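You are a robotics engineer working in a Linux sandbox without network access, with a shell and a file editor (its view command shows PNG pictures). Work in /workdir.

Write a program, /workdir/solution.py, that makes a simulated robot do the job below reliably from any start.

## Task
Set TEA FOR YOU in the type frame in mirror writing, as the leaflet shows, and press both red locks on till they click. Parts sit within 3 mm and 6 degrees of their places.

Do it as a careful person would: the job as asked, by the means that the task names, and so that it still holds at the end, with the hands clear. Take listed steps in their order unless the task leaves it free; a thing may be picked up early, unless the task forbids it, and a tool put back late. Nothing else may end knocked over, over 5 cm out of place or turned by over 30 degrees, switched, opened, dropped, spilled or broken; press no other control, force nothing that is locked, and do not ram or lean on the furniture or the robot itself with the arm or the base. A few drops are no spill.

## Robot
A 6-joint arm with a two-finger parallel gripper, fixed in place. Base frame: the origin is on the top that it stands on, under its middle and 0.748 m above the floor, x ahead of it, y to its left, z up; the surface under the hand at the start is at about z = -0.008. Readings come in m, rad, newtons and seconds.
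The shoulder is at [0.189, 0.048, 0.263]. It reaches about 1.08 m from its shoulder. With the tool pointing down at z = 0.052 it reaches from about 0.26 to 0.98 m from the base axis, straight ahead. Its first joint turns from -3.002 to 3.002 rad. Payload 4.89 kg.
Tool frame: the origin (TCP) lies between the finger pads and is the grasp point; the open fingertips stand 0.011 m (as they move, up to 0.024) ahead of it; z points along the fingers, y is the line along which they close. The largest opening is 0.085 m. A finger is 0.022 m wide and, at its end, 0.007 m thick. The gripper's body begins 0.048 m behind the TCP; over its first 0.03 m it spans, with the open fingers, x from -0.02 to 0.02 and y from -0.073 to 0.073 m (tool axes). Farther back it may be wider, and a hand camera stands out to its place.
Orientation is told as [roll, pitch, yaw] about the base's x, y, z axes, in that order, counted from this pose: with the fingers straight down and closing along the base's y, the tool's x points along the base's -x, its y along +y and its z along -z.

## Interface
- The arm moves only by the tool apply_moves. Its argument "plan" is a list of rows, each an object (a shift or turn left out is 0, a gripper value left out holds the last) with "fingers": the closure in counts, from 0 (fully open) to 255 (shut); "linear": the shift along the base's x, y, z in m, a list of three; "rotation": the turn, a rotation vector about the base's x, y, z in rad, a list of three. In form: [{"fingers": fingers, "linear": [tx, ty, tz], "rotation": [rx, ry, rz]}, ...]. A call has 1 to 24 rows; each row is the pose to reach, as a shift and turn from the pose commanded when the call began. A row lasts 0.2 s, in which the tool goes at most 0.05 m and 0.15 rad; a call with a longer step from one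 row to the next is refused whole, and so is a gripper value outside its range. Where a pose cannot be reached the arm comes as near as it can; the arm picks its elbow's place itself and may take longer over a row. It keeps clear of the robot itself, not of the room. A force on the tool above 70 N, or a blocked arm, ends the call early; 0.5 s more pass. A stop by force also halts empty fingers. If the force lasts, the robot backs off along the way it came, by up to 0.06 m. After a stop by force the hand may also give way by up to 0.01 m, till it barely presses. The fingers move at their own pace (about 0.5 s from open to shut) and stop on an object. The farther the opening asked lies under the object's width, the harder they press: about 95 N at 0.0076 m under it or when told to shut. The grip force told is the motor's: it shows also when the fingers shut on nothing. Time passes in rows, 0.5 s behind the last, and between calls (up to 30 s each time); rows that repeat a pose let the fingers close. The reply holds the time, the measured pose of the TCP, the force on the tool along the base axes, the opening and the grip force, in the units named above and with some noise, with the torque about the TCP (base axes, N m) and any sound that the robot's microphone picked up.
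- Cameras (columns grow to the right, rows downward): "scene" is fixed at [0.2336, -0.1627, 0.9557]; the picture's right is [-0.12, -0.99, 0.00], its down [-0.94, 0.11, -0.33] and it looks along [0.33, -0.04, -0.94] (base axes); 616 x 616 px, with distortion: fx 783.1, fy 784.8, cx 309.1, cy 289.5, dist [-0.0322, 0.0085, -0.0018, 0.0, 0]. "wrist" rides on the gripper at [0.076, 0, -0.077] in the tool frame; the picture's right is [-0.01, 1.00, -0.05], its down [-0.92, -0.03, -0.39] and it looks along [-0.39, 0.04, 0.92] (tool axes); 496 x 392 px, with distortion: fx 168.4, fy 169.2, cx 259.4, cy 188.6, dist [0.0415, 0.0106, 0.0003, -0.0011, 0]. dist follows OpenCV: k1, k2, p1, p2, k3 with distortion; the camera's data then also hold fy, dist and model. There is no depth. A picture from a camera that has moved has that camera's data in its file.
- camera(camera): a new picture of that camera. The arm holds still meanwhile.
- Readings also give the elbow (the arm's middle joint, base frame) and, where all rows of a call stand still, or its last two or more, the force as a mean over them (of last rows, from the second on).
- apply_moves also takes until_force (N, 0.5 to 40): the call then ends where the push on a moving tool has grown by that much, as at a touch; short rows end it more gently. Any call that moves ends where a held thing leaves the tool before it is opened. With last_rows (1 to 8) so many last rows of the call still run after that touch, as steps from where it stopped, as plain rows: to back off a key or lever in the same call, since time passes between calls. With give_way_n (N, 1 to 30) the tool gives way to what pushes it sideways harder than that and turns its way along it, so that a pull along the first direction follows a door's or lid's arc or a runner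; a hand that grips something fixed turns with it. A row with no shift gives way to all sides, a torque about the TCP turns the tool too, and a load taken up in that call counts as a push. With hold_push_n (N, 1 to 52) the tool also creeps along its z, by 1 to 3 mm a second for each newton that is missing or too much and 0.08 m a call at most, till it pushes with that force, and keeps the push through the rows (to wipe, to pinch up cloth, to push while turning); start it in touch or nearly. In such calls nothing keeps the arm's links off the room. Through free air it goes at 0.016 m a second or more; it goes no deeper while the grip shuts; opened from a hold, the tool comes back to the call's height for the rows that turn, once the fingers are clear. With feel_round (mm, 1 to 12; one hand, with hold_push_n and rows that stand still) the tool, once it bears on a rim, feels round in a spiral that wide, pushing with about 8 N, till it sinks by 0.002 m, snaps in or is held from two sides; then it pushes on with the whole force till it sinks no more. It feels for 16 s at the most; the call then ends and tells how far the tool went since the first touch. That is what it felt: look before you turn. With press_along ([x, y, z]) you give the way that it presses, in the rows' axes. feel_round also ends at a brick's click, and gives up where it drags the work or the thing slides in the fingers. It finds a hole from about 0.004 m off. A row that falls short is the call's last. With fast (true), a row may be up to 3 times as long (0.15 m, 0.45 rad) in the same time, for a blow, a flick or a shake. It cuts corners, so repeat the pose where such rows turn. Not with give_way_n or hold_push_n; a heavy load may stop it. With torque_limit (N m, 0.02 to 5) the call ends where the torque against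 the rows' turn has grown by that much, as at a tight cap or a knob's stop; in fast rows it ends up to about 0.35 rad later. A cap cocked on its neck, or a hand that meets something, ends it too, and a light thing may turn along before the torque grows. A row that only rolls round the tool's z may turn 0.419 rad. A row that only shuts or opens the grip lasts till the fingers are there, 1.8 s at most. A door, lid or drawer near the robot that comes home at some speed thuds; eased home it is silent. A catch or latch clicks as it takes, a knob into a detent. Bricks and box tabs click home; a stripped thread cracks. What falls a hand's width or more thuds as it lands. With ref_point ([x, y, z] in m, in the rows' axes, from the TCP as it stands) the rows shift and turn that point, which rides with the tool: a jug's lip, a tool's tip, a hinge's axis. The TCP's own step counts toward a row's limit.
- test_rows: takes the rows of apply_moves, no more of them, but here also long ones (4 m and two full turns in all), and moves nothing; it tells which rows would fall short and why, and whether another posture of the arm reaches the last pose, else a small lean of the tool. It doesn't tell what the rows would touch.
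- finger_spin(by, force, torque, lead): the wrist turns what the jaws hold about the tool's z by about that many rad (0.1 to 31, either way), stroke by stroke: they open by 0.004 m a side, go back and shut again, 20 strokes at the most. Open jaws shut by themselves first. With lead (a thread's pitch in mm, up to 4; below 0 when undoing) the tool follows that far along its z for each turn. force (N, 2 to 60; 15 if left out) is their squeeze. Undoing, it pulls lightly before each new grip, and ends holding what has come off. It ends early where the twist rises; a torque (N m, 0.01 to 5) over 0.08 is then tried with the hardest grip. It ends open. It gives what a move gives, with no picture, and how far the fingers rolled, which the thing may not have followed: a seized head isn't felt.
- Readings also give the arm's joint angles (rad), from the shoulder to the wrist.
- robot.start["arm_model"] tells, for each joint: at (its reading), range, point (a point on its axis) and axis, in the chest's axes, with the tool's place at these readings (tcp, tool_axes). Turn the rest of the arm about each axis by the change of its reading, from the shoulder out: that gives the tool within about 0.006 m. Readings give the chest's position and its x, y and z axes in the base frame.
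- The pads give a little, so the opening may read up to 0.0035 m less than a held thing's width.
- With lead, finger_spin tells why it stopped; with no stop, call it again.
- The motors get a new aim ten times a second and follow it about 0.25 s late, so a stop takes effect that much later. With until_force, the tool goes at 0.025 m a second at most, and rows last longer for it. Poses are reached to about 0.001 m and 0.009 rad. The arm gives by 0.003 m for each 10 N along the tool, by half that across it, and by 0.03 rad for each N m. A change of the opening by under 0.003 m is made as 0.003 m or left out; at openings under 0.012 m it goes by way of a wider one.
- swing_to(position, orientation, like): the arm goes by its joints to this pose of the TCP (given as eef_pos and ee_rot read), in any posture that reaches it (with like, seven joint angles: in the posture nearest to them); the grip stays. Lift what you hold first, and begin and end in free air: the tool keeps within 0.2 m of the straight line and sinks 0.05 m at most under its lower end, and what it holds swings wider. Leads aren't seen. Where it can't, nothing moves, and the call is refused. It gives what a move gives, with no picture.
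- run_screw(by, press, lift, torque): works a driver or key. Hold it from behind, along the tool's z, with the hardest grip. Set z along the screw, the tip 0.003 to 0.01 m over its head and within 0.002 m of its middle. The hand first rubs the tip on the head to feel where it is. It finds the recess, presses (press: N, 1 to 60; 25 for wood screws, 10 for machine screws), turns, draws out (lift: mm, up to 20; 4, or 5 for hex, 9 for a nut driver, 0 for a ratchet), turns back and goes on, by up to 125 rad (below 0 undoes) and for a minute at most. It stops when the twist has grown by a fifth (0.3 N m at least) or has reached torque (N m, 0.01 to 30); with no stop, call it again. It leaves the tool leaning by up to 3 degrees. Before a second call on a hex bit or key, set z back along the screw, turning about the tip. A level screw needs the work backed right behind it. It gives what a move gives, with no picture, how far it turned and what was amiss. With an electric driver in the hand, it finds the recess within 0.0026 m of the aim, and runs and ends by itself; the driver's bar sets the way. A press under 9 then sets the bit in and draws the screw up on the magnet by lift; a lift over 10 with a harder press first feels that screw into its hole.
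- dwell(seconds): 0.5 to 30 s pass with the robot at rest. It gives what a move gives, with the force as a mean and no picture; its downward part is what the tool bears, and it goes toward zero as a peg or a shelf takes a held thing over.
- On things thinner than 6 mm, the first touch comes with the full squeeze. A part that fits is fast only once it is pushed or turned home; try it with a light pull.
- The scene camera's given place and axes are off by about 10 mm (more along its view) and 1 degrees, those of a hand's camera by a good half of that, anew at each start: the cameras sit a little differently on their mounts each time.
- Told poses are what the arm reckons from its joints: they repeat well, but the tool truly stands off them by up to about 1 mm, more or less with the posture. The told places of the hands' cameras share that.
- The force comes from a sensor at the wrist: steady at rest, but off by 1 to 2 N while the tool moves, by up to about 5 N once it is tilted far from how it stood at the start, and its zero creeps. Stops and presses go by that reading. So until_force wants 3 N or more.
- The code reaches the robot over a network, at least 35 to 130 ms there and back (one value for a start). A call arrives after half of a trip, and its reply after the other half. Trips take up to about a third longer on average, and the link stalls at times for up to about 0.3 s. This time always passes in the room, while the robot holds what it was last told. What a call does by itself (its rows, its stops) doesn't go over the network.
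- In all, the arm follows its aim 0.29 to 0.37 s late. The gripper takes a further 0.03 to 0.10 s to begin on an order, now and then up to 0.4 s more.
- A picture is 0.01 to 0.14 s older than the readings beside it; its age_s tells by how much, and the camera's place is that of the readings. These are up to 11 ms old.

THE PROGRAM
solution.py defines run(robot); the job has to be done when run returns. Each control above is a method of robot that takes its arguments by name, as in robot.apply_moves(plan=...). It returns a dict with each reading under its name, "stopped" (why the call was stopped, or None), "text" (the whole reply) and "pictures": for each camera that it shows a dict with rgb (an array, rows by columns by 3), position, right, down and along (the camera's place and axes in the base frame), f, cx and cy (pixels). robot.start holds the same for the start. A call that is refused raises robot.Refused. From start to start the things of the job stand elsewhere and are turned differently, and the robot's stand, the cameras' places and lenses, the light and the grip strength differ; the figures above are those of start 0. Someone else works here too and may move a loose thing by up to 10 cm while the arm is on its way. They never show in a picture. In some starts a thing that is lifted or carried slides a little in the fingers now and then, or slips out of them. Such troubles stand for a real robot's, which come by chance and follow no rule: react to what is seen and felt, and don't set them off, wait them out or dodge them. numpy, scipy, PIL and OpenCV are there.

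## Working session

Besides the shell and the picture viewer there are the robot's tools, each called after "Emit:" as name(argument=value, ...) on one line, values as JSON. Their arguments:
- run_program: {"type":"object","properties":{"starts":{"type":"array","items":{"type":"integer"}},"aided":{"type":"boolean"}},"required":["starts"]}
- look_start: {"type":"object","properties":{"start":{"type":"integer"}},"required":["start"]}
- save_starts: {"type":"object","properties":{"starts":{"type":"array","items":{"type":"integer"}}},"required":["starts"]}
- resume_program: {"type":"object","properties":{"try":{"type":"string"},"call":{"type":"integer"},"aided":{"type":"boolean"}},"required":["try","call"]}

Start 0 reads:
time: 0.0
eef_pos: [0.3788, -0.475, 0.2499]
ee_rot: [0.0, 0.0, 0.0]
ft_force: [0.0, 0.0, 0.0]
ft_torque: [0.0, 0.0, 0.0]
finger_gap: 0.0852
gripper_force: 0.0
joint angles: [-1.216, 0.26, 0.0, 1.794, 2.053, 1.571, -1.216]
elbow: [0.104, -0.1002, 0.674]
chest position: [-0.0, 0.0, 0.263]
chest axes: [[1.0, 0.0, 0.0], [0.0, 1.0, 0.0], [0.0, 0.0, 1.0]]
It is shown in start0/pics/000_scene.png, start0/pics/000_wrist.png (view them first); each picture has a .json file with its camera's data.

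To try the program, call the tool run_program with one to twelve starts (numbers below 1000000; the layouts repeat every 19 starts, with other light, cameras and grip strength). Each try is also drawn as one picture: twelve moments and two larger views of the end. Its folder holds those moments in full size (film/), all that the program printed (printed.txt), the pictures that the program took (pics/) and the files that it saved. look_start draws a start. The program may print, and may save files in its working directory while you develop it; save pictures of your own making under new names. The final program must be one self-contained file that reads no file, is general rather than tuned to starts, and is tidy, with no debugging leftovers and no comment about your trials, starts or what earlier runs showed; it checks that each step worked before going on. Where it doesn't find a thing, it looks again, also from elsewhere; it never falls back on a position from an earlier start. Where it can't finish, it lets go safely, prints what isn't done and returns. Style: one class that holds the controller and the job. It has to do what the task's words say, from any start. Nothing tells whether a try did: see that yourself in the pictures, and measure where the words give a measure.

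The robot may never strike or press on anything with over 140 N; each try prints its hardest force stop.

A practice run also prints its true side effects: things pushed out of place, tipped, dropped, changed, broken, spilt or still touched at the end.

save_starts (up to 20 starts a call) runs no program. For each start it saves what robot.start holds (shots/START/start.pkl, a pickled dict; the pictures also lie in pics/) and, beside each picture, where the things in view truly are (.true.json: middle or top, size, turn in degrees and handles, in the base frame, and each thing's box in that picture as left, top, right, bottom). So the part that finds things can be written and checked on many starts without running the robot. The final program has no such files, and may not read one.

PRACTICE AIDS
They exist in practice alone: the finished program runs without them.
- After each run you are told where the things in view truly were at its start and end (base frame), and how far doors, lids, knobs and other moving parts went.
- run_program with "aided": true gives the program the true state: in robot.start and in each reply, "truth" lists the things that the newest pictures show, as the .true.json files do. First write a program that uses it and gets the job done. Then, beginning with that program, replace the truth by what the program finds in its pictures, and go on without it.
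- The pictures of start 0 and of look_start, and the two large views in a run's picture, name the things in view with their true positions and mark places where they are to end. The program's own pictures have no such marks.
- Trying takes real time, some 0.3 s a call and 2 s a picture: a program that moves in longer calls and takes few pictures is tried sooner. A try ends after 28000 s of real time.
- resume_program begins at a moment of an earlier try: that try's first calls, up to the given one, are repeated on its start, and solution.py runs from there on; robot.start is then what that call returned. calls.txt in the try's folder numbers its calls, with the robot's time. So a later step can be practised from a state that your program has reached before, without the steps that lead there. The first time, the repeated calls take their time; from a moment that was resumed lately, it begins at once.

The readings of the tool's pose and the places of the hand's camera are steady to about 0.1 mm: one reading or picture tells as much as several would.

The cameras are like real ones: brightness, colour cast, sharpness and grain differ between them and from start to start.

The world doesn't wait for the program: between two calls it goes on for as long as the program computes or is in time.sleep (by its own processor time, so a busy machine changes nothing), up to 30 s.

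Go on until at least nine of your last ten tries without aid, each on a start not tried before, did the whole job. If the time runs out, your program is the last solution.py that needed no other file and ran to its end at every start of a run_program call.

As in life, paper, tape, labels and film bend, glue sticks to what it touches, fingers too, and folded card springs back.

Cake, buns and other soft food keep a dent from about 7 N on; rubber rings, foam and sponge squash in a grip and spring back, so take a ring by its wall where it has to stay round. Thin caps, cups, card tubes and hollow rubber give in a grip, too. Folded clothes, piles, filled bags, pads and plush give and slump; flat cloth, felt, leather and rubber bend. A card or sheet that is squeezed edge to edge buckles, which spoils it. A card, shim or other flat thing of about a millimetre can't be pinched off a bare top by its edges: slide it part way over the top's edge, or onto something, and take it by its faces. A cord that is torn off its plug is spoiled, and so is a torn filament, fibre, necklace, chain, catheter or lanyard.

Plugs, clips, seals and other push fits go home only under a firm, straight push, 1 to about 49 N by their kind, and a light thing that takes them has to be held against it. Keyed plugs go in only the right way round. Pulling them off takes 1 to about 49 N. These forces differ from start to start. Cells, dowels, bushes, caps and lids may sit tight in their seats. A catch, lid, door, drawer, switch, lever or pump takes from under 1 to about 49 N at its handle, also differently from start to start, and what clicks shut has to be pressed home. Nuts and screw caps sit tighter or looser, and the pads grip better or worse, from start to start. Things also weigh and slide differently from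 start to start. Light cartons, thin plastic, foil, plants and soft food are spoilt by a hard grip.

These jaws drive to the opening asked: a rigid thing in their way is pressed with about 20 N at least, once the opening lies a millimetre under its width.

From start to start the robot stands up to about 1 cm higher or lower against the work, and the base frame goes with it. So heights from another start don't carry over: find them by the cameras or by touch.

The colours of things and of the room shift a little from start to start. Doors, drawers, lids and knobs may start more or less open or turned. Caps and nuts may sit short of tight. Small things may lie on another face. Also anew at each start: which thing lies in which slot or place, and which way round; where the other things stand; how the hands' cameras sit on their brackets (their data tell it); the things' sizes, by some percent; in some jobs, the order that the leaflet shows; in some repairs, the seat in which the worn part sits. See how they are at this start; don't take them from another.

```bash
cd /workdir; ls -laR . | head -50; cat start0/pics/*.json; nproc; free -g; python3 -c "import cv2, scipy, numpy; print(cv2.__version__, scipy.__version__, numpy.__version__)"; pip list 2>/dev/null
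```

```text
.:
total 16
drwxr-xr-x  4 agent agent 4096 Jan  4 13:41 .
drwxr-xr-x 22 root  root  4096 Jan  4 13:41 ..
drwxr-xr-x  2 agent agent 4096 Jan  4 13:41 pics
drwxr-xr-x  3 agent agent 4096 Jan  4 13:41 start0

./pics:
total 8
drwxr-xr-x 2 agent agent 4096 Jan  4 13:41 .
drwxr-xr-x 4 agent agent 4096 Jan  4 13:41 ..

./start0:
total 12
drwxr-xr-x 3 agent agent 4096 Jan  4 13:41 .
drwxr-xr-x 4 agent agent 4096 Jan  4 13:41 ..
drwxr-xr-x 2 agent agent 4096 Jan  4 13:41 pics

./start0/pics:
total 844
drwxr-xr-x 2 agent agent   4096 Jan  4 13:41 .
drwxr-xr-x 3 agent agent   4096 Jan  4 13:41 ..
-rw-r--r-- 1 agent agent    276 Jan  1  1970 000_scene.json
-rw-r--r-- 1 agent agent 584964 Jan  1  1970 000_scene.png
-rw-r--r-- 1 agent agent    277 Jan  1  1970 000_wrist.json
-rw-r--r-- 1 agent agent 261037 Jan  1  1970 000_wrist.png
{"position": [0.2336, -0.1627, 0.9557], "right": [-0.1163, -0.9932, 0.0], "down": [-0.9384, 0.1099, -0.3276], "along": [0.3254, -0.0381, -0.9448], "f": 783.1, "cx": 309.1, "cy": 289.5, "fy": 784.8, "dist": [-0.0322, 0.0085, -0.0018, 0.0, 0], "model": "radial", "age_s": 0.027}{"position": [0.3021, -0.4744, 0.3274], "right": [0.0097, 0.9986, 0.0524], "down": [0.9192, -0.0296, 0.3927], "along": [0.3936, 0.0443, -0.9182], "f": 168.4, "cx": 259.4, "cy": 188.6, "fy": 169.2, "dist": [0.0415, 0.0106, 0.0003, -0.0011, 0], "model": "radial", "age_s": 0.024}2
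               total        used        free      shared  buff/cache   available
Mem:               3           0           3           0           0           3
Swap:              0           0           0
4.12.0 1.16.1 2.3.5
```

View /workdir/start0/pics/000_scene.png

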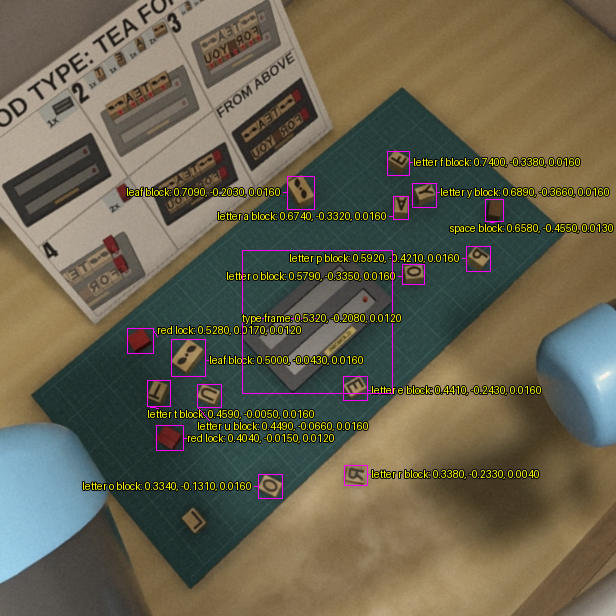

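View /workdir/start0/pics/000_wrist.png

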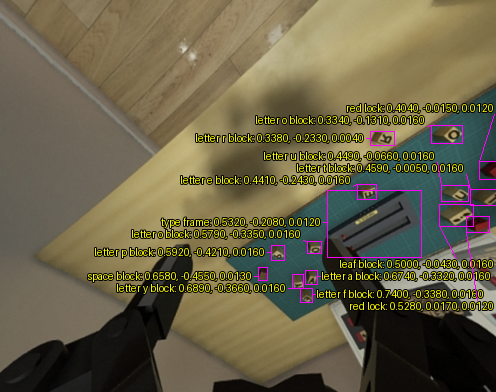

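Emit:
save_starts(starts=[0,1,2,3,4,5,6,7,8,9,10,11,12,13,14,15,16,17,18])

```text
shots/0: start.pkl, pics/000_scene.true.json, pics/000_wrist.true.json
shots/1: start.pkl, pics/000_scene.true.json, pics/000_wrist.true.json
shots/2: start.pkl, pics/000_scene.true.json, pics/000_wrist.true.json
shots/3: start.pkl, pics/000_scene.true.json, pics/000_wrist.true.json
shots/4: start.pkl, pics/000_scene.true.json, pics/000_wrist.true.json
shots/5: start.pkl, pics/000_scene.true.json, pics/000_wrist.true.json
shots/6: start.pkl, pics/000_scene.true.json, pics/000_wrist.true.json
shots/7: start.pkl, pics/000_scene.true.json, pics/000_wrist.true.json
shots/8: start.pkl, pics/000_scene.true.json, pics/000_wrist.true.json
shots/9: start.pkl, pics/000_scene.true.json, pics/000_wrist.true.json
shots/10: start.pkl, pics/000_scene.true.json, pics/000_wrist.true.json
shots/11: start.pkl, pics/000_scene.true.json, pics/000_wrist.true.json
shots/12: start.pkl, pics/000_scene.true.json, pics/000_wrist.true.json
shots/13: start.pkl, pics/000_scene.true.json, pics/000_wrist.true.json
shots/14: start.pkl, pics/000_scene.true.json, pics/000_wrist.true.json
shots/15: start.pkl, pics/000_scene.true.json, pics/000_wrist.true.json
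shots/16: start.pkl, pics/000_scene.true.json, pics/000_wrist.true.json
shots/17: start.pkl, pics/000_scene.true.json, pics/000_wrist.true.json
shots/18: start.pkl, pics/000_scene.true.json, pics/000_wrist.true.json
```

Emit:
look_start(start=1)

```text
time: 0.0
eef_pos: [0.1687, -0.6054, 0.2667]
ee_rot: [-0.002, 0.0, 0.002]
ft_force: [0.0, 0.0, 0.0]
ft_torque: [0.0, 0.0, 0.0]
finger_gap: 0.0851
gripper_force: 0.1
joint angles: [-1.613, 0.335, 0.0, 1.642, 1.979, 1.571, -1.614]
elbow: [0.0611, -0.1398, 0.6641]
chest position: [0.0, -0.0, 0.2631]
chest axes: [[1.0, 0.0003, 0.0], [-0.0003, 1.0, 0.0], [0.0, 0.0, 1.0]]
pictures: runs/002_start1/pics/000_scene.png, runs/002_start1/pics/000_wrist.png
```

```bash
cd /workdir; ls shots/0 shots/0/pics; cat shots/0/pics/000_scene.true.json; echo; python3 -c "
import pickle
d=pickle.load(open('shots/0/start.pkl','rb'))
for k,v in d.items():
    if k=='pictures':
        for c,p in v.items():
            print(c,{a:(b.shape if a=='rgb' else b) for a,b in p.items()})
    else: print(k,repr(v))
"
```

```text
shots/0:
pics
start.pkl

shots/0/pics:
000_scene.json
000_scene.png
000_scene.true.json
000_wrist.json
000_wrist.png
000_wrist.true.json
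{"time_s": 0.0, "things": [{"name": "leaf block", "centre": [0.709, -0.203, 0.016], "size": [0.035, 0.023, 0.023], "yaw": 23.0, "tilt": 0, "foot_top_z": [0.004, 0.027], "box": [287, 176, 314, 209]}, {"name": "letter a block", "centre": [0.674, -0.332, 0.016], "size": [0.017, 0.023, 0.023], "yaw": 80.0, "tilt": 0, "foot_top_z": [0.004, 0.027], "box": [393, 196, 408, 219]}, {"name": "letter e block", "centre": [0.441, -0.243, 0.016], "size": [0.017, 0.023, 0.023], "yaw": 24.0, "tilt": 0, "foot_top_z": [0.004, 0.027], "box": [343, 376, 367, 400]}, {"name": "letter t block", "centre": [0.459, -0.005, 0.016], "size": [0.017, 0.023, 0.023], "yaw": 63.0, "tilt": 0, "foot_top_z": [0.004, 0.027], "box": [147, 380, 170, 406]}, {"name": "leaf block", "centre": [0.5, -0.043, 0.016], "size": [0.035, 0.023, 0.023], "yaw": 139.0, "tilt": 0, "foot_top_z": [0.004, 0.027], "box": [171, 339, 205, 376]}, {"name": "letter u block", "centre": [0.449, -0.066, 0.016], "size": [0.017, 0.023, 0.023], "yaw": 152.0, "tilt": 0, "foot_top_z": [0.004, 0.027], "box": [197, 384, 221, 407]}, {"name": "letter o block", "centre": [0.334, -0.131, 0.016], "size": [0.017, 0.023, 0.023], "yaw": 148.0, "tilt": 0, "foot_top_z": [0.004, 0.027], "box": [258, 474, 282, 498]}, {"name": "letter y block", "centre": [0.689, -0.366, 0.016], "size": [0.017, 0.023, 0.023], "yaw": -166.0, "tilt": 0, "foot_top_z": [0.004, 0.027], "box": [412, 183, 436, 207]}, {"name": "space block", "centre": [0.658, -0.455, 0.013], "size": [0.017, 0.023, 0.017], "yaw": 73.0, "tilt": 0, "foot_top_z": [0.004, 0.022], "box": [485, 199, 503, 221]}, {"name": "letter r block", "centre": [0.338, -0.233, 0.004], "size": [0.017, 0.023, 0.023], "yaw": -17.0, "tilt": 0, "foot_top_z": [-0.008, 0.015], "box": [344, 465, 367, 485]}, {"name": "letter o block",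 "centre": [0.579, -0.335, 0.016], "size": [0.017, 0.023, 0.023], "yaw": 180.0, "tilt": 0, "foot_top_z": [0.004, 0.027], "box": [402, 264, 424, 284]}, {"name": "letter f block", "centre": [0.74, -0.338, 0.016], "size": [0.017, 0.023, 0.023], "yaw": 140.0, "tilt": 0, "foot_top_z": [0.004, 0.027], "box": [387, 151, 409, 175]}, {"name": "red lock", "centre": [0.404, -0.015, 0.012], "size": [0.015, 0.023, 0.02], "yaw": -38.0, "tilt": 90, "foot_top_z": [0.004, 0.02], "box": [156, 425, 183, 450]}, {"name": "red lock", "centre": [0.528, 0.017, 0.012], "size": [0.015, 0.023, 0.02], "yaw": 28.0, "tilt": 90, "foot_top_z": [0.004, 0.02], "box": [127, 328, 153, 353]}, {"name": "letter p block", "centre": [0.592, -0.421, 0.016], "size": [0.017, 0.023, 0.023], "yaw": -45.0, "tilt": 0, "foot_top_z": [0.004, 0.027], "box": [466, 246, 490, 271]}, {"name": "type frame", "centre": [0.532, -0.208, 0.012], "size": [0.172, 0.095, 0.015], "yaw": -53.0, "tilt": 0, "foot_top_z": [0.004, 0.02], "box": [242, 250, 392, 393]}]}
stopped None
text 'time: 0.0\neef_pos: [0.3788, -0.475, 0.2499]\nee_rot: [0.0, 0.0, 0.0]\nft_force: [0.0, 0.0, 0.0]\nft_torque: [0.0, 0.0, 0.0]\nfinger_gap: 0.0852\ngripper_force: 0.0\njoint angles: [-1.216, 0.26, 0.0, 1.794, 2.053, 1.571, -1.216]\nelbow: [0.104, -0.1002, 0.674]\nchest position: [-0.0, 0.0, 0.263]\nchest axes: [[1.0, 0.0, 0.0], [0.0, 1.0, 0.0], [0.0, 0.0, 1.0]]'
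time 0.0
eef_pos [0.3788, -0.475, 0.2499]
ee_rot [0.0, 0.0, 0.0]
ft_force [0.0, 0.0, 0.0]
ft_torque [0.0, 0.0, 0.0]
finger_gap 0.0852
gripper_force 0.0
joint angles [-1.216, 0.26, 0.0, 1.794, 2.053, 1.571, -1.216]
elbow [0.104, -0.1002, 0.674]
chest position [-0.0, 0.0, 0.263]
chest axes [[1.0, 0.0, 0.0], [0.0, 1.0, 0.0], [0.0, 0.0, 1.0]]
scene {'position': array([ 0.2336, -0.1627,  0.9557]), 'right': array([-0.1163, -0.9932,  0.    ]), 'down': array([-0.9384,  0.1099, -0.3276]), 'along': array([ 0.3254, -0.0381, -0.9448]), 'f': 783.1, 'cx': 309.1, 'cy': 289.5, 'fy': 784.8, 'dist': array([-0.0322,  0.0085, -0.0018,  0.    ,  0.    ]), 'model': 'radial', 'age_s': 0.027, 'rgb': (616, 616, 3)}
wrist {'position': array([ 0.3021, -0.4744,  0.3274]), 'right': array([0.0097, 0.9986, 0.0524]), 'down': array([ 0.9192, -0.0296,  0.3927]), 'along': array([ 0.3936,  0.0443, -0.9182]), 'f': 168.4, 'cx': 259.4, 'cy': 188.6, 'fy': 169.2, 'dist': array([ 0.0415,  0.0106,  0.0003, -0.0011,  0.    ]), 'model': 'radial', 'age_s': 0.024, 'rgb': (392, 496, 3)}
arm_model {'at': [-1.21597, 0.25936, 0.0, 1.79367, 2.05303, 1.5708, -1.21615], 'range': [[-2.96706, 2.96706], [-1.65806, 1.95477], [0.0, 0.0], [0.03491, 2.86234], [-1.15192, 4.76475], [-2.96706, 2.96706], [-3.05433, 3.05433]], 'point': [[0.06, 0.0, 0.0], [0.1894, 0.0479, 0.0], [0.1894, 0.0479, 0.0], [0.1044, -0.0998, 0.4108], [0.2251, -0.4254, 0.229], [0.3442, -0.3813, 0.229], [0.3789, -0.4751, 0.129]], 'axis': [[0.0, 0.0, 1.0], [0.9377, 0.3474, 0.0], [0.0, 0.0, 0.0], [0.9377, 0.3474, 0.0], [-0.9377, -0.3474, 0.0], [-0.3474, 0.9377, 0.0], [0.0, -0.0001, -1.0]], 'slides': [False, False, False, False, False, False, False], 'tcp': [0.3789, -0.4751, -0.013], 'tool_axes': [[-1.0, -0.0002, 0.0], [-0.0002, 1.0, -0.0001], [0.0, -0.0001, -1.0]]}
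```

View /workdir/runs/002_start1/pics/000_scene.png

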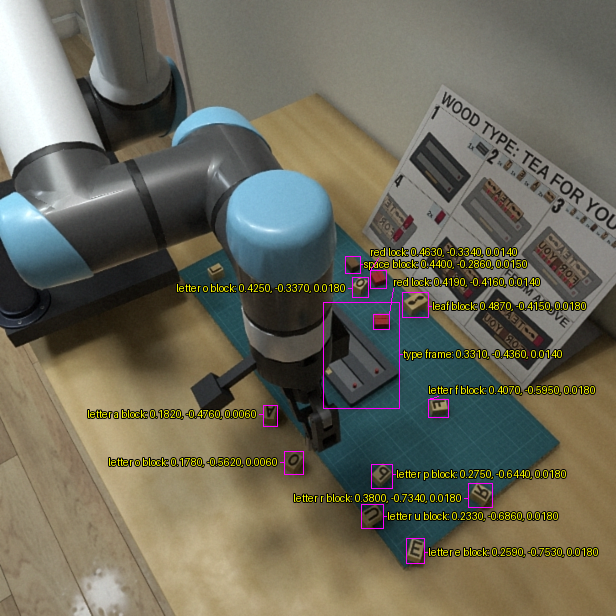

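```bash
cd /workdir; mkdir -p dev; cat > dev/m.py <<'E'
import pickle,cv2,numpy as np,json
ims=[]
for s in range(19):
    d=pickle.load(open(f'shots/{s}/start.pkl','rb'))
    p=d['pictures']['scene'];w=d['pictures']['wrist']
    print(s,d['eef_pos'],d['ee_rot'],p['position'],p['along'],p['f'],p['rgb'].shape,'|',w['f'],w['rgb'].shape,np.round(w['position']-d['eef_pos'],4),w['along'],w['dist'])
    im=p['rgb'][:,:,::-1].copy(); im=cv2.resize(im,(616,616));cv2.putText(im,str(s),(10,30),0,1,(0,255,255),2);ims.append(im)
ims+= [ims[0]*0]*5
for k in range(4):
    a=ims[k*6:k*6+6]
    cv2.imwrite(f'dev/all{k}.png',np.vstack([np.hstack(a[:3]),np.hstack(a[3:])]))
im=pickle.load(open('shots/0/start.pkl','rb'))['pictures']['scene']['rgb'][:,:,::-1]
cv2.imwrite('dev/leaf0.png',cv2.resize(im[:340,:340],None,fx=4,fy=4,interpolation=cv2.INTER_CUBIC))
E
python3 dev/m.py
```

```text
0 [0.3788, -0.475, 0.2499] [0.0, 0.0, 0.0] [ 0.2336 -0.1627  0.9557] [ 0.3254 -0.0381 -0.9448] 783.1 (616, 616, 3) | 168.4 (392, 496, 3) [-0.0767  0.0006  0.0775] [ 0.3936  0.0443 -0.9182] [ 0.0415  0.0106  0.0003 -0.0011  0.    ]
1 [0.1687, -0.6054, 0.2667] [-0.002, 0.0, 0.002] [ 0.0314 -0.8909  0.8528] [ 0.2719  0.5121 -0.8148] 618.9 (616, 616, 3) | 198.0 (392, 496, 3) [-0.0803 -0.0003  0.0771] [ 0.417   0.0344 -0.9083] [ 0.0532 -0.0178 -0.0001 -0.0025  0.    ]
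2 [-0.0566, -0.579, 0.4363] [0.0, 0.0, 0.0] [-0.3244 -0.9178  0.7956] [ 0.4631  0.4029 -0.7894] 635.0 (616, 616, 3) | 225.1 (392, 496, 3) [-0.0761  0.0031  0.076 ] [ 0.4702 -0.0663 -0.8801] [ 0.0202 -0.0224  0.0005 -0.      0.    ]
3 [-0.0574, 0.5453, 0.3437] [0.0, 0.0, 0.0] [ 0.2169 -0.325   1.1224] [ 0.1068  0.6191 -0.778 ] 795.3 (616, 616, 3) | 154.3 (392, 496, 3) [-0.0773  0.0066  0.0767] [ 0.4192  0.0418 -0.9069] [ 0.0555  0.0005 -0.0017 -0.001   0.    ]
4 [0.6074, 0.0703, 0.3501] [-0.002, 0.002, 0.0] [ 0.093  -0.5616  1.3656] [ 0.2028  0.1541 -0.967 ] 819.4 (616, 616, 3) | 196.1 (392, 496, 3) [-0.0802  0.0032  0.0734] [ 0.485   0.048  -0.8732] [ 0.0158 -0.0094  0.0004 -0.0009  0.    ]
5 [0.405, -0.4938, 0.2481] [0.0, 0.0, 0.001] [-0.1126 -0.8675  0.8404] [ 0.3161  0.4794 -0.8187] 642.5 (616, 616, 3) | 173.3 (392, 496, 3) [-0.0792  0.0034  0.0756] [ 0.4569 -0.0506 -0.8881] [ 0.0254 -0.0049  0.0006  0.0003  0.    ]
6 [0.1855, -0.4112, 0.3056] [0.0, 0.0, -0.002] [-0.074  -0.9572  0.7329] [ 0.3584  0.6295 -0.6894] 586.3 (616, 616, 3) | 202.7 (392, 496, 3) [-0.0807 -0.0012  0.0778] [ 0.3772  0.0415 -0.9252] [ 0.0454 -0.0235 -0.0012 -0.0008  0.    ]
7 [0.1999, -0.6043, 0.2786] [0.002, -0.002, 0.002] [-0.1681  0.0102  0.606 ] [ 0.6648 -0.4903 -0.5637] 811.3 (616, 616, 3) | 183.8 (392, 496, 3) [-0.0841  0.0006  0.0752] [ 0.372   0.     -0.9282] [ 0.0676 -0.0085  0.0011 -0.0013  0.    ]
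8 [0.5046, -0.2349, 0.3261] [-0.002, 0.0, 0.0] [-0.2088  0.48    0.8553] [ 0.2596 -0.7917 -0.553 ] 779.7 (616, 616, 3) | 170.0 (392, 496, 3) [-0.0844  0.002   0.0798] [ 0.392   0.0314 -0.9194] [ 0.0144  0.0061 -0.0008 -0.0022  0.    ]
9 [0.618, -0.1109, 0.3207] [0.0, 0.0, 0.0] [ 0.1494 -0.8272  0.8385] [ 0.3019  0.5086 -0.8064] 571.8 (616, 616, 3) | 195.9 (392, 496, 3) [-0.0788 -0.0005  0.0784] [ 0.4496  0.031  -0.8926] [ 0.0242 -0.0103  0.0017  0.0012  0.    ]
10 [0.3372, -0.5188, 0.2706] [0.0, 0.0, 0.0] [ 0.9692 -0.0436  0.7017] [-0.6763 -0.2998 -0.6729] 668.5 (616, 616, 3) | 179.9 (392, 496, 3) [-0.0799 -0.0006  0.0779] [ 0.4134  0.0596 -0.9086] [ 0.0915 -0.0297  0.0003  0.001   0.    ]
11 [0.5789, -0.1727, 0.3115] [0.0, 0.0, 0.0] [-0.0671  0.1901  0.6266] [ 0.3863 -0.7324 -0.5607] 637.9 (616, 616, 3) | 165.6 (392, 496, 3) [-0.0804  0.0066  0.0777] [ 0.4456  0.0054 -0.8952] [ 0.0746 -0.0119 -0.0018 -0.0003  0.    ]
12 [0.067, -0.4709, 0.3003] [0.0, 0.0, 0.003] [1.0722 0.0144 0.5933] [-0.7643 -0.4027 -0.5037] 768.5 (616, 616, 3) | 209.4 (392, 496, 3) [-0.081  -0.0031  0.0804] [ 0.3893  0.0618 -0.919 ] [ 0.0615 -0.0232 -0.0004  0.0013  0.    ]
13 [0.4546, -0.1777, 0.2864] [-0.002, 0.0, 0.0] [-0.0072 -0.4724  1.0098] [ 0.2535 -0.0083 -0.9673] 645.7 (616, 616, 3) | 189.2 (392, 496, 3) [-0.0758  0.0048  0.0734] [ 0.48   -0.0582 -0.8753] [ 0.066  -0.0017  0.0005 -0.0007  0.    ]
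14 [-0.1136, -0.7674, 0.313] [0.0, 0.0, 0.0] [ 0.033  -0.5106  1.049 ] [ 0.1986  0.0314 -0.9796] 698.4 (616, 616, 3) | 202.3 (392, 496, 3) [-0.0805  0.0013  0.0748] [ 0.4768  0.068  -0.8764] [ 0.0255 -0.0176  0.0009 -0.0011  0.    ]
15 [-0.071, 0.5458, 0.2901] [0.001, 0.001, -0.002] [0.8004 0.5487 0.7758] [-0.6827 -0.0533 -0.7288] 640.8 (616, 616, 3) | 156.1 (392, 496, 3) [-0.0851 -0.002   0.0794] [ 0.3778 -0.0412 -0.925 ] [0.0758 0.002  0.0005 0.0007 0.    ]
16 [0.4123, -0.4692, 0.3294] [0.0, 0.0, 0.002] [0.4041 0.4865 0.5469] [ 0.2719 -0.8933 -0.3578] 231.7 (616, 616, 3) | 189.4 (392, 496, 3) [-0.0807  0.      0.0796] [ 0.3927 -0.0376 -0.9189] [ 0.0732 -0.0239 -0.0004  0.0001  0.    ]
17 [0.3834, -0.4091, 0.309] [0.0, 0.0, 0.0] [0.972  0.3137 0.7078] [-0.5574 -0.4792 -0.678 ] 627.4 (616, 616, 3) | 182.0 (392, 496, 3) [-0.0766  0.0049  0.0784] [ 0.4272  0.0089 -0.9041] [ 0.0359 -0.0027  0.0002 -0.0021  0.    ]
18 [0.4664, -0.1544, 0.3175] [0.0, 0.0, 0.0] [-0.1488  0.1512  0.7531] [ 0.3256 -0.6812 -0.6557] 591.8 (616, 616, 3) | 180.3 (392, 496, 3) [-0.0785 -0.004   0.0777] [ 0.3695 -0.0097 -0.9292] [ 0.058  -0.0078 -0.0009  0.0012  0.    ]
```

View /workdir/dev/leaf0.png

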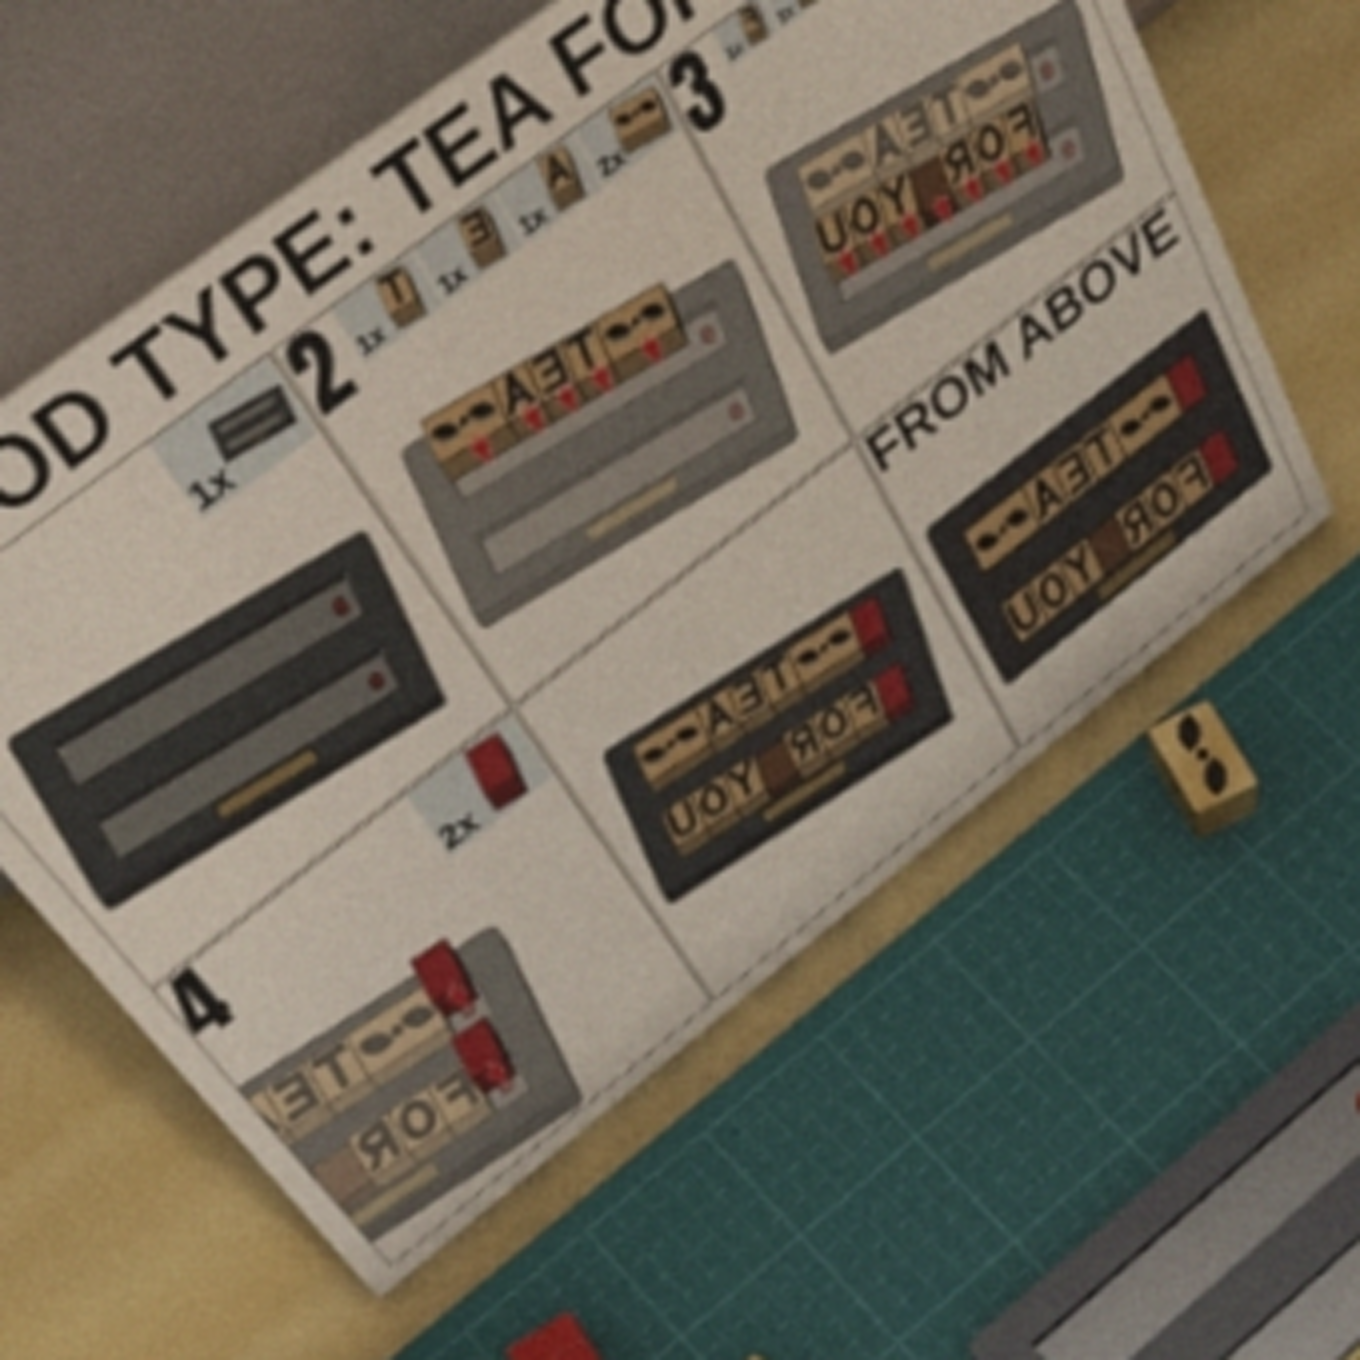

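View /workdir/dev/all0.png

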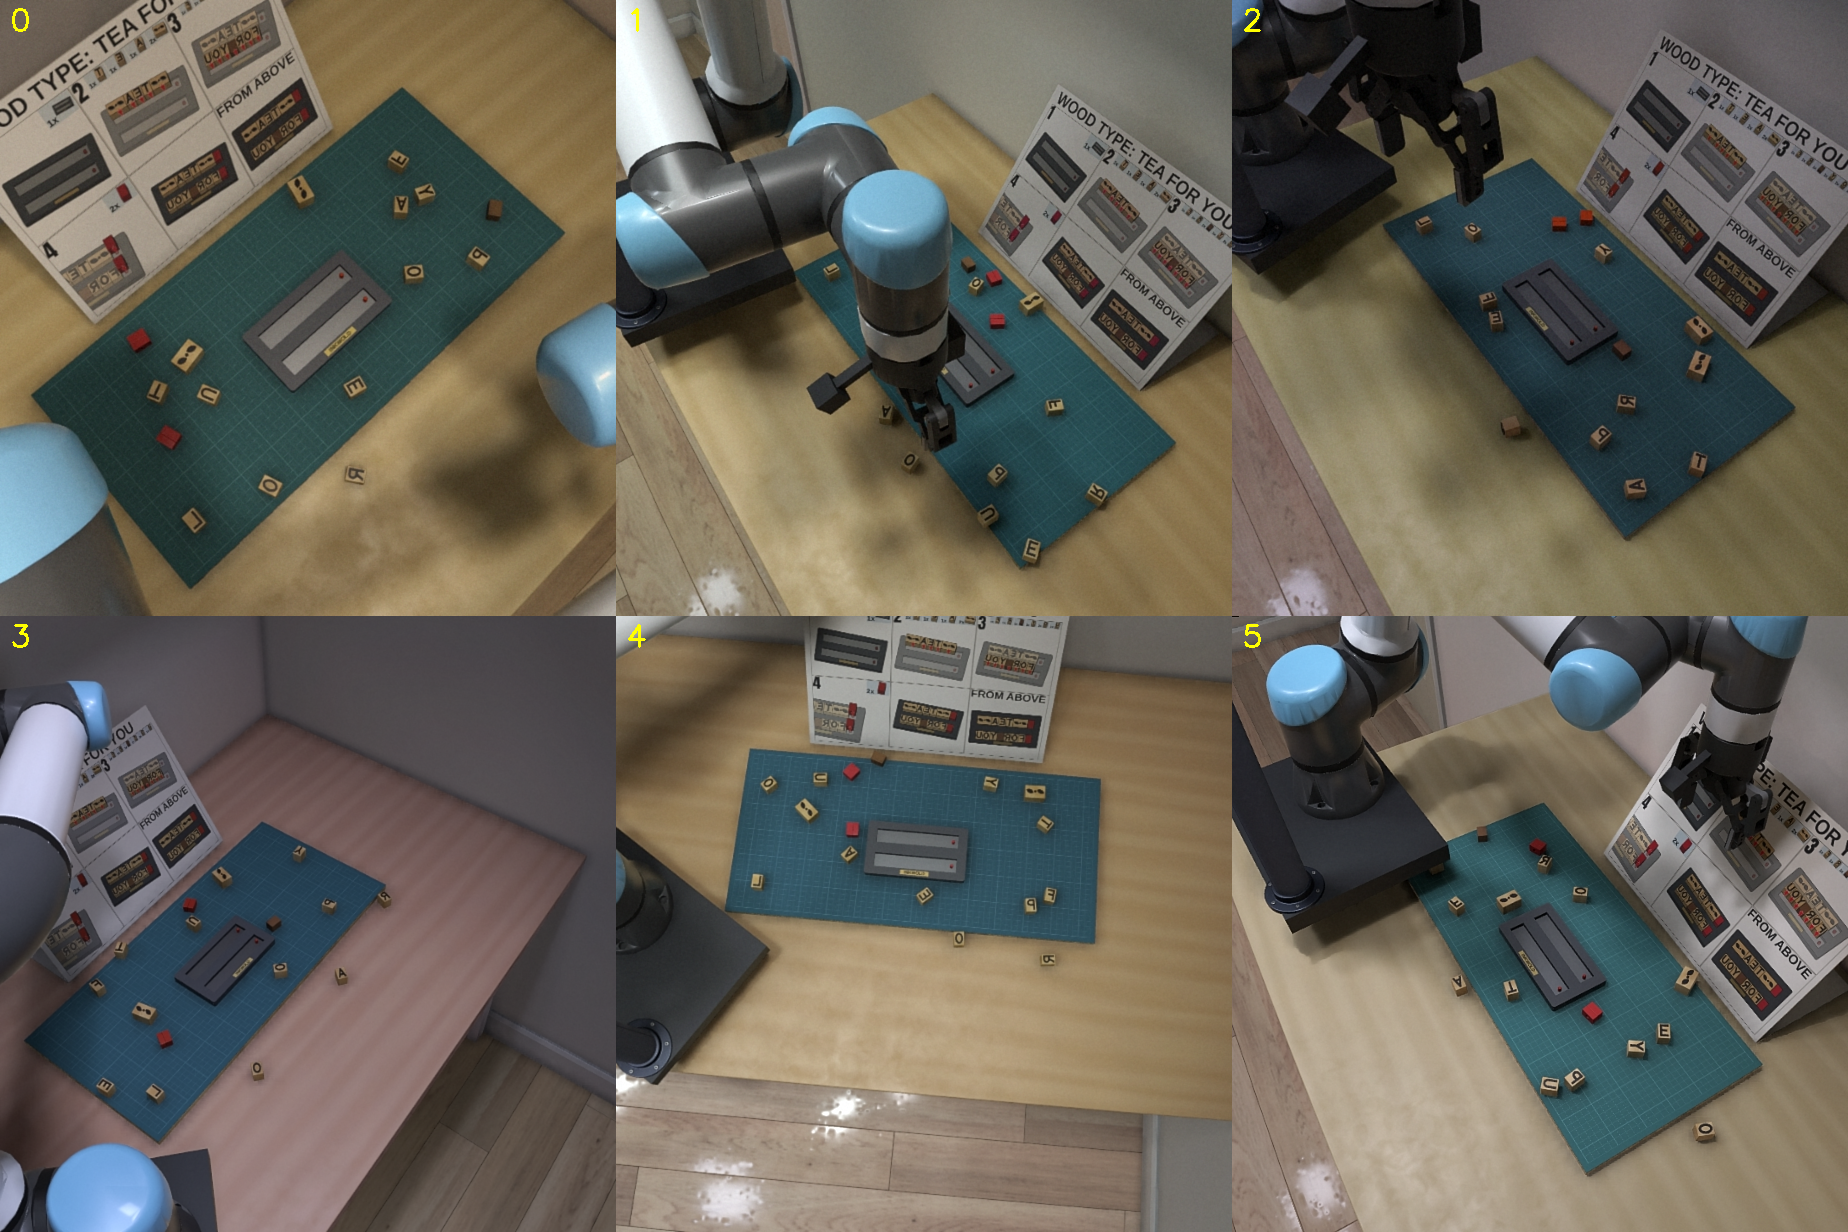

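View /workdir/dev/all1.png

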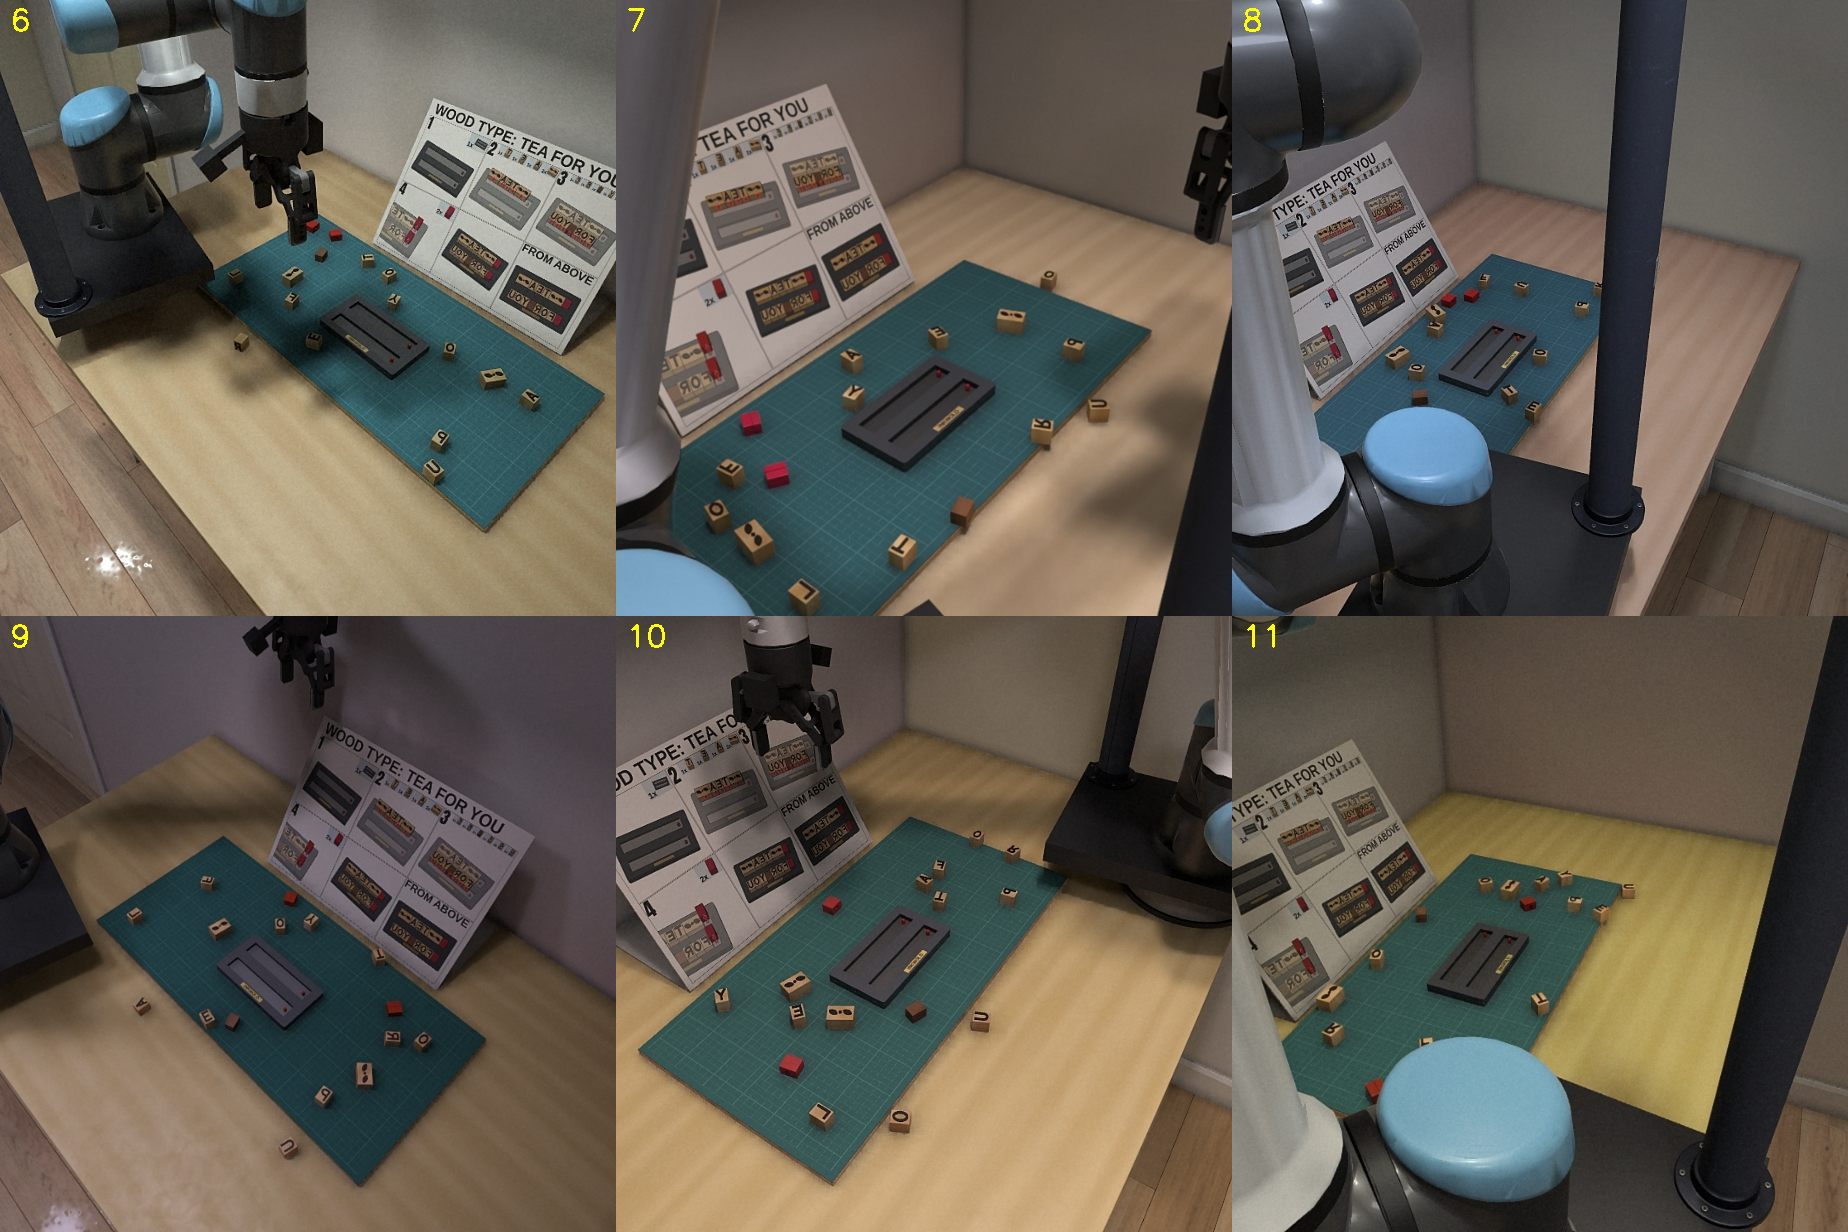

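View /workdir/dev/all2.png

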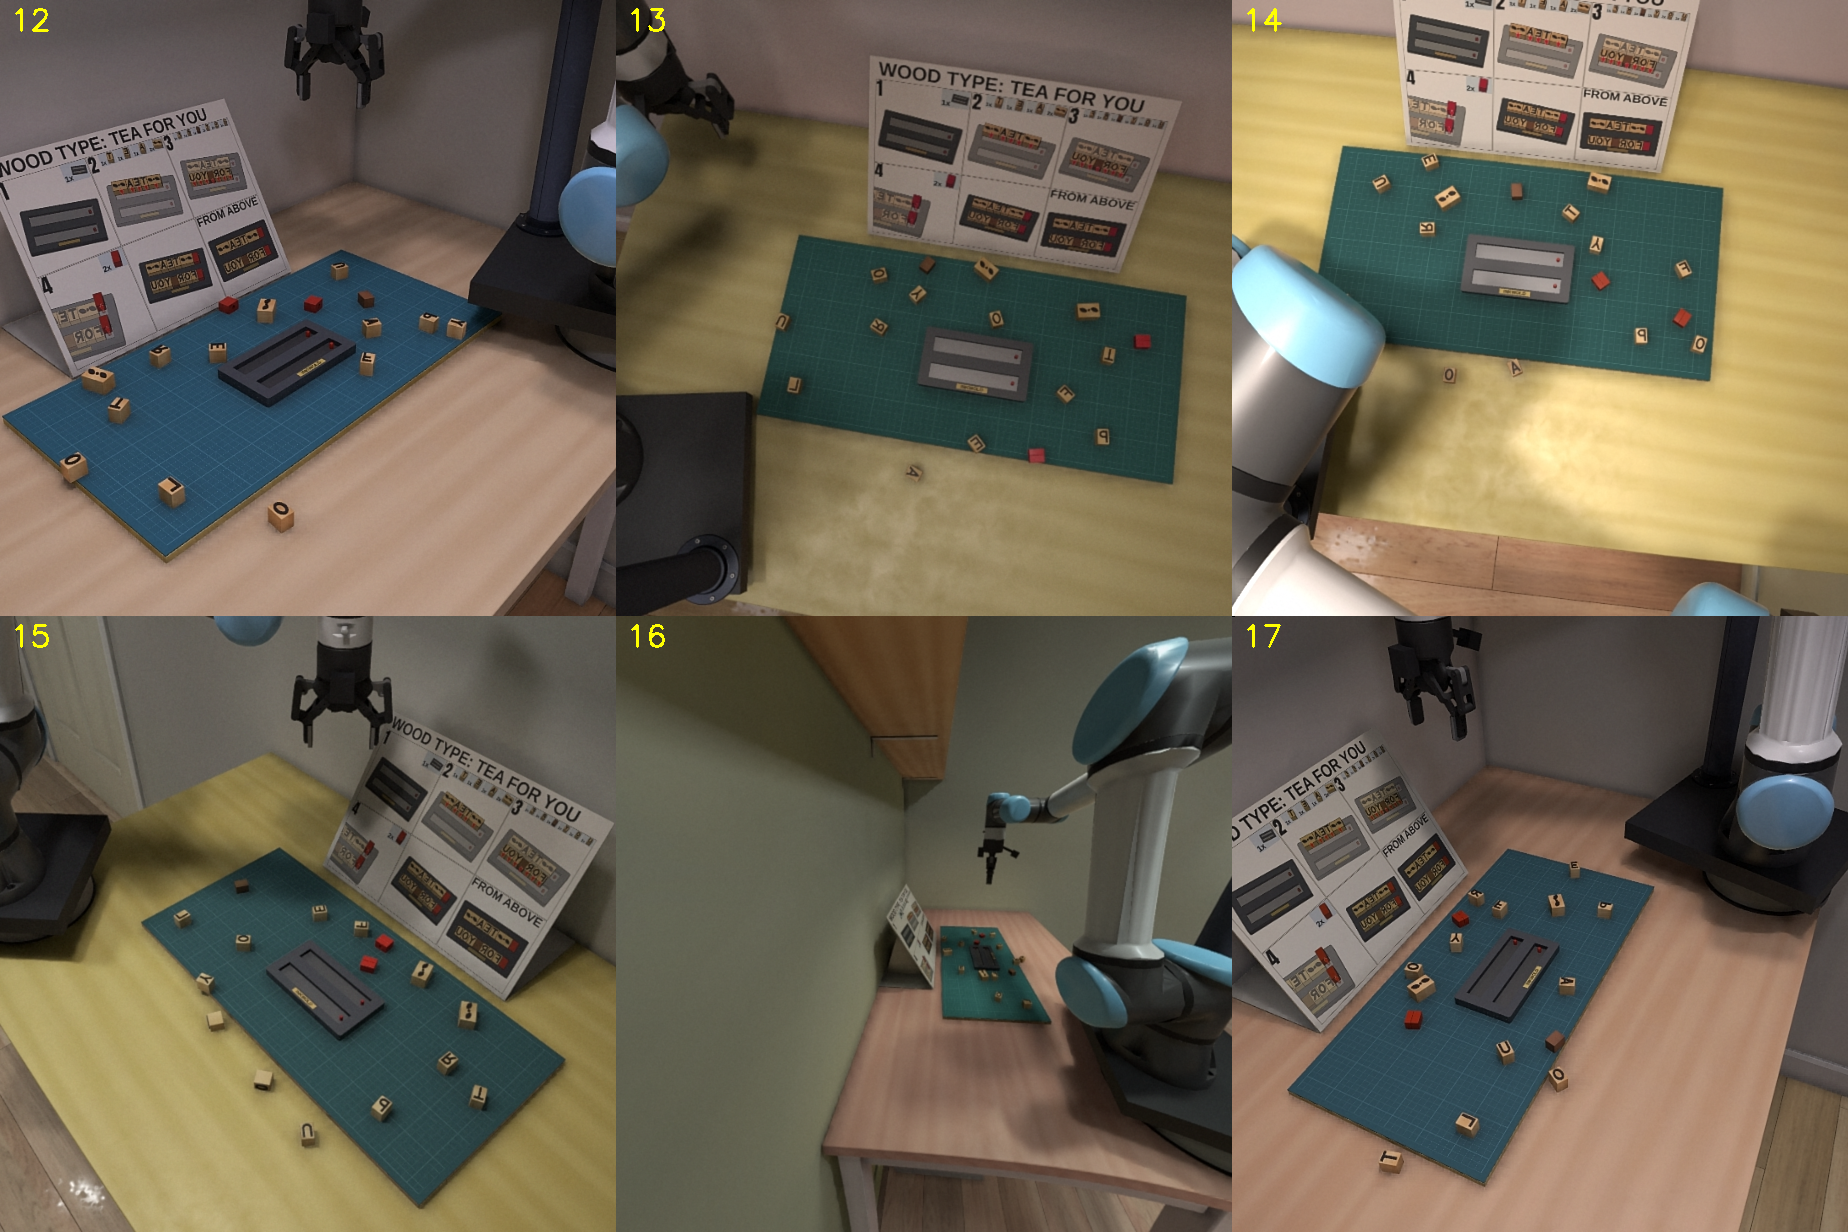

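```bash
cd /workdir; cat > dev/t.py <<'E'
import json,numpy as np
for s in range(19):
    T={}
    for c in('scene','wrist'):
        for t in json.load(open(f'shots/{s}/pics/000_{c}.true.json'))['things']:
            T[(t['name'],tuple(t.get('centre',t.get('top'))))]=t
    fr=[t for t in T.values() if t['name']=='type frame'][0]
    a=np.radians(fr['yaw']);R=np.array([[np.cos(a),np.sin(a)],[-np.sin(a),np.cos(a)]])
    print('==',s,len(T),'frame',fr['centre'],fr['size'],fr['yaw'],fr['foot_top_z'],'base in frame',np.round(R@(-np.array(fr['centre'][:2])),2), set(k for t in T.values() for k in t)-{'name','centre','size','yaw','tilt','foot_top_z','box'})
    sz={}
    o=[]
    for t in T.values():
        n=t['name'].replace('letter ','').replace(' block','')
        sz[n if len(n)>1 else 'L']=t['size']
        if t is fr: continue
        p=R@(np.array(t['centre'][:2])-fr['centre'][:2])
        if t['tilt'] or 'lock' in n or n=='l': o.append(f"{n}({p[0]*1000:.0f},{p[1]*1000:.0f}) t{t['tilt']} z{t['foot_top_z']}")
    r=[np.hypot(*t['centre'][:2]) for t in T.values()]
    print('  ',[ (k,[int(x*1000) for x in v]) for k,v in sorted(sz.items())][:-1],'r',round(min(r),2),round(max(r),2));print('  ','; '.join(o))
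E
python3 dev/t.py
```

```text
== 0 16 frame [0.532, -0.208, 0.012] [0.172, 0.095, 0.015] -53.0 [0.004, 0.02] base in frame [-0.49 -0.3 ] set()
   [('L', [17, 23, 23]), ('leaf', [35, 23, 23]), ('red lock', [15, 23, 20]), ('space', [17, 23, 17])] r 0.36 0.81
   red lock(-231,14) t90 z[0.004, 0.02]; red lock(-182,132) t90 z[0.004, 0.02]
== 1 16 frame [0.331, -0.436, 0.014] [0.174, 0.096, 0.016] -83.0 [0.006, 0.022] base in frame [-0.47 -0.28] set()
   [('L', [18, 23, 23]), ('leaf', [35, 23, 23]), ('red lock', [16, 23, 20]), ('space', [18, 23, 18])] r 0.34 0.83
   red lock(-9,90) t90 z[0.006, 0.022]; red lock(-85,143) t90 z[0.006, 0.022]Traceback (most recent call last):
  File "/workdir/dev/t.py", line 7, in <module>
    fr=[t for t in T.values() if t['name']=='type frame'][0]
       ~~~~~~~~~~~~~~~~~~~~~~~~~~~~~~~~~~~~~~~~~~~~~~~~~~^^^
IndexError: list index out of range
```

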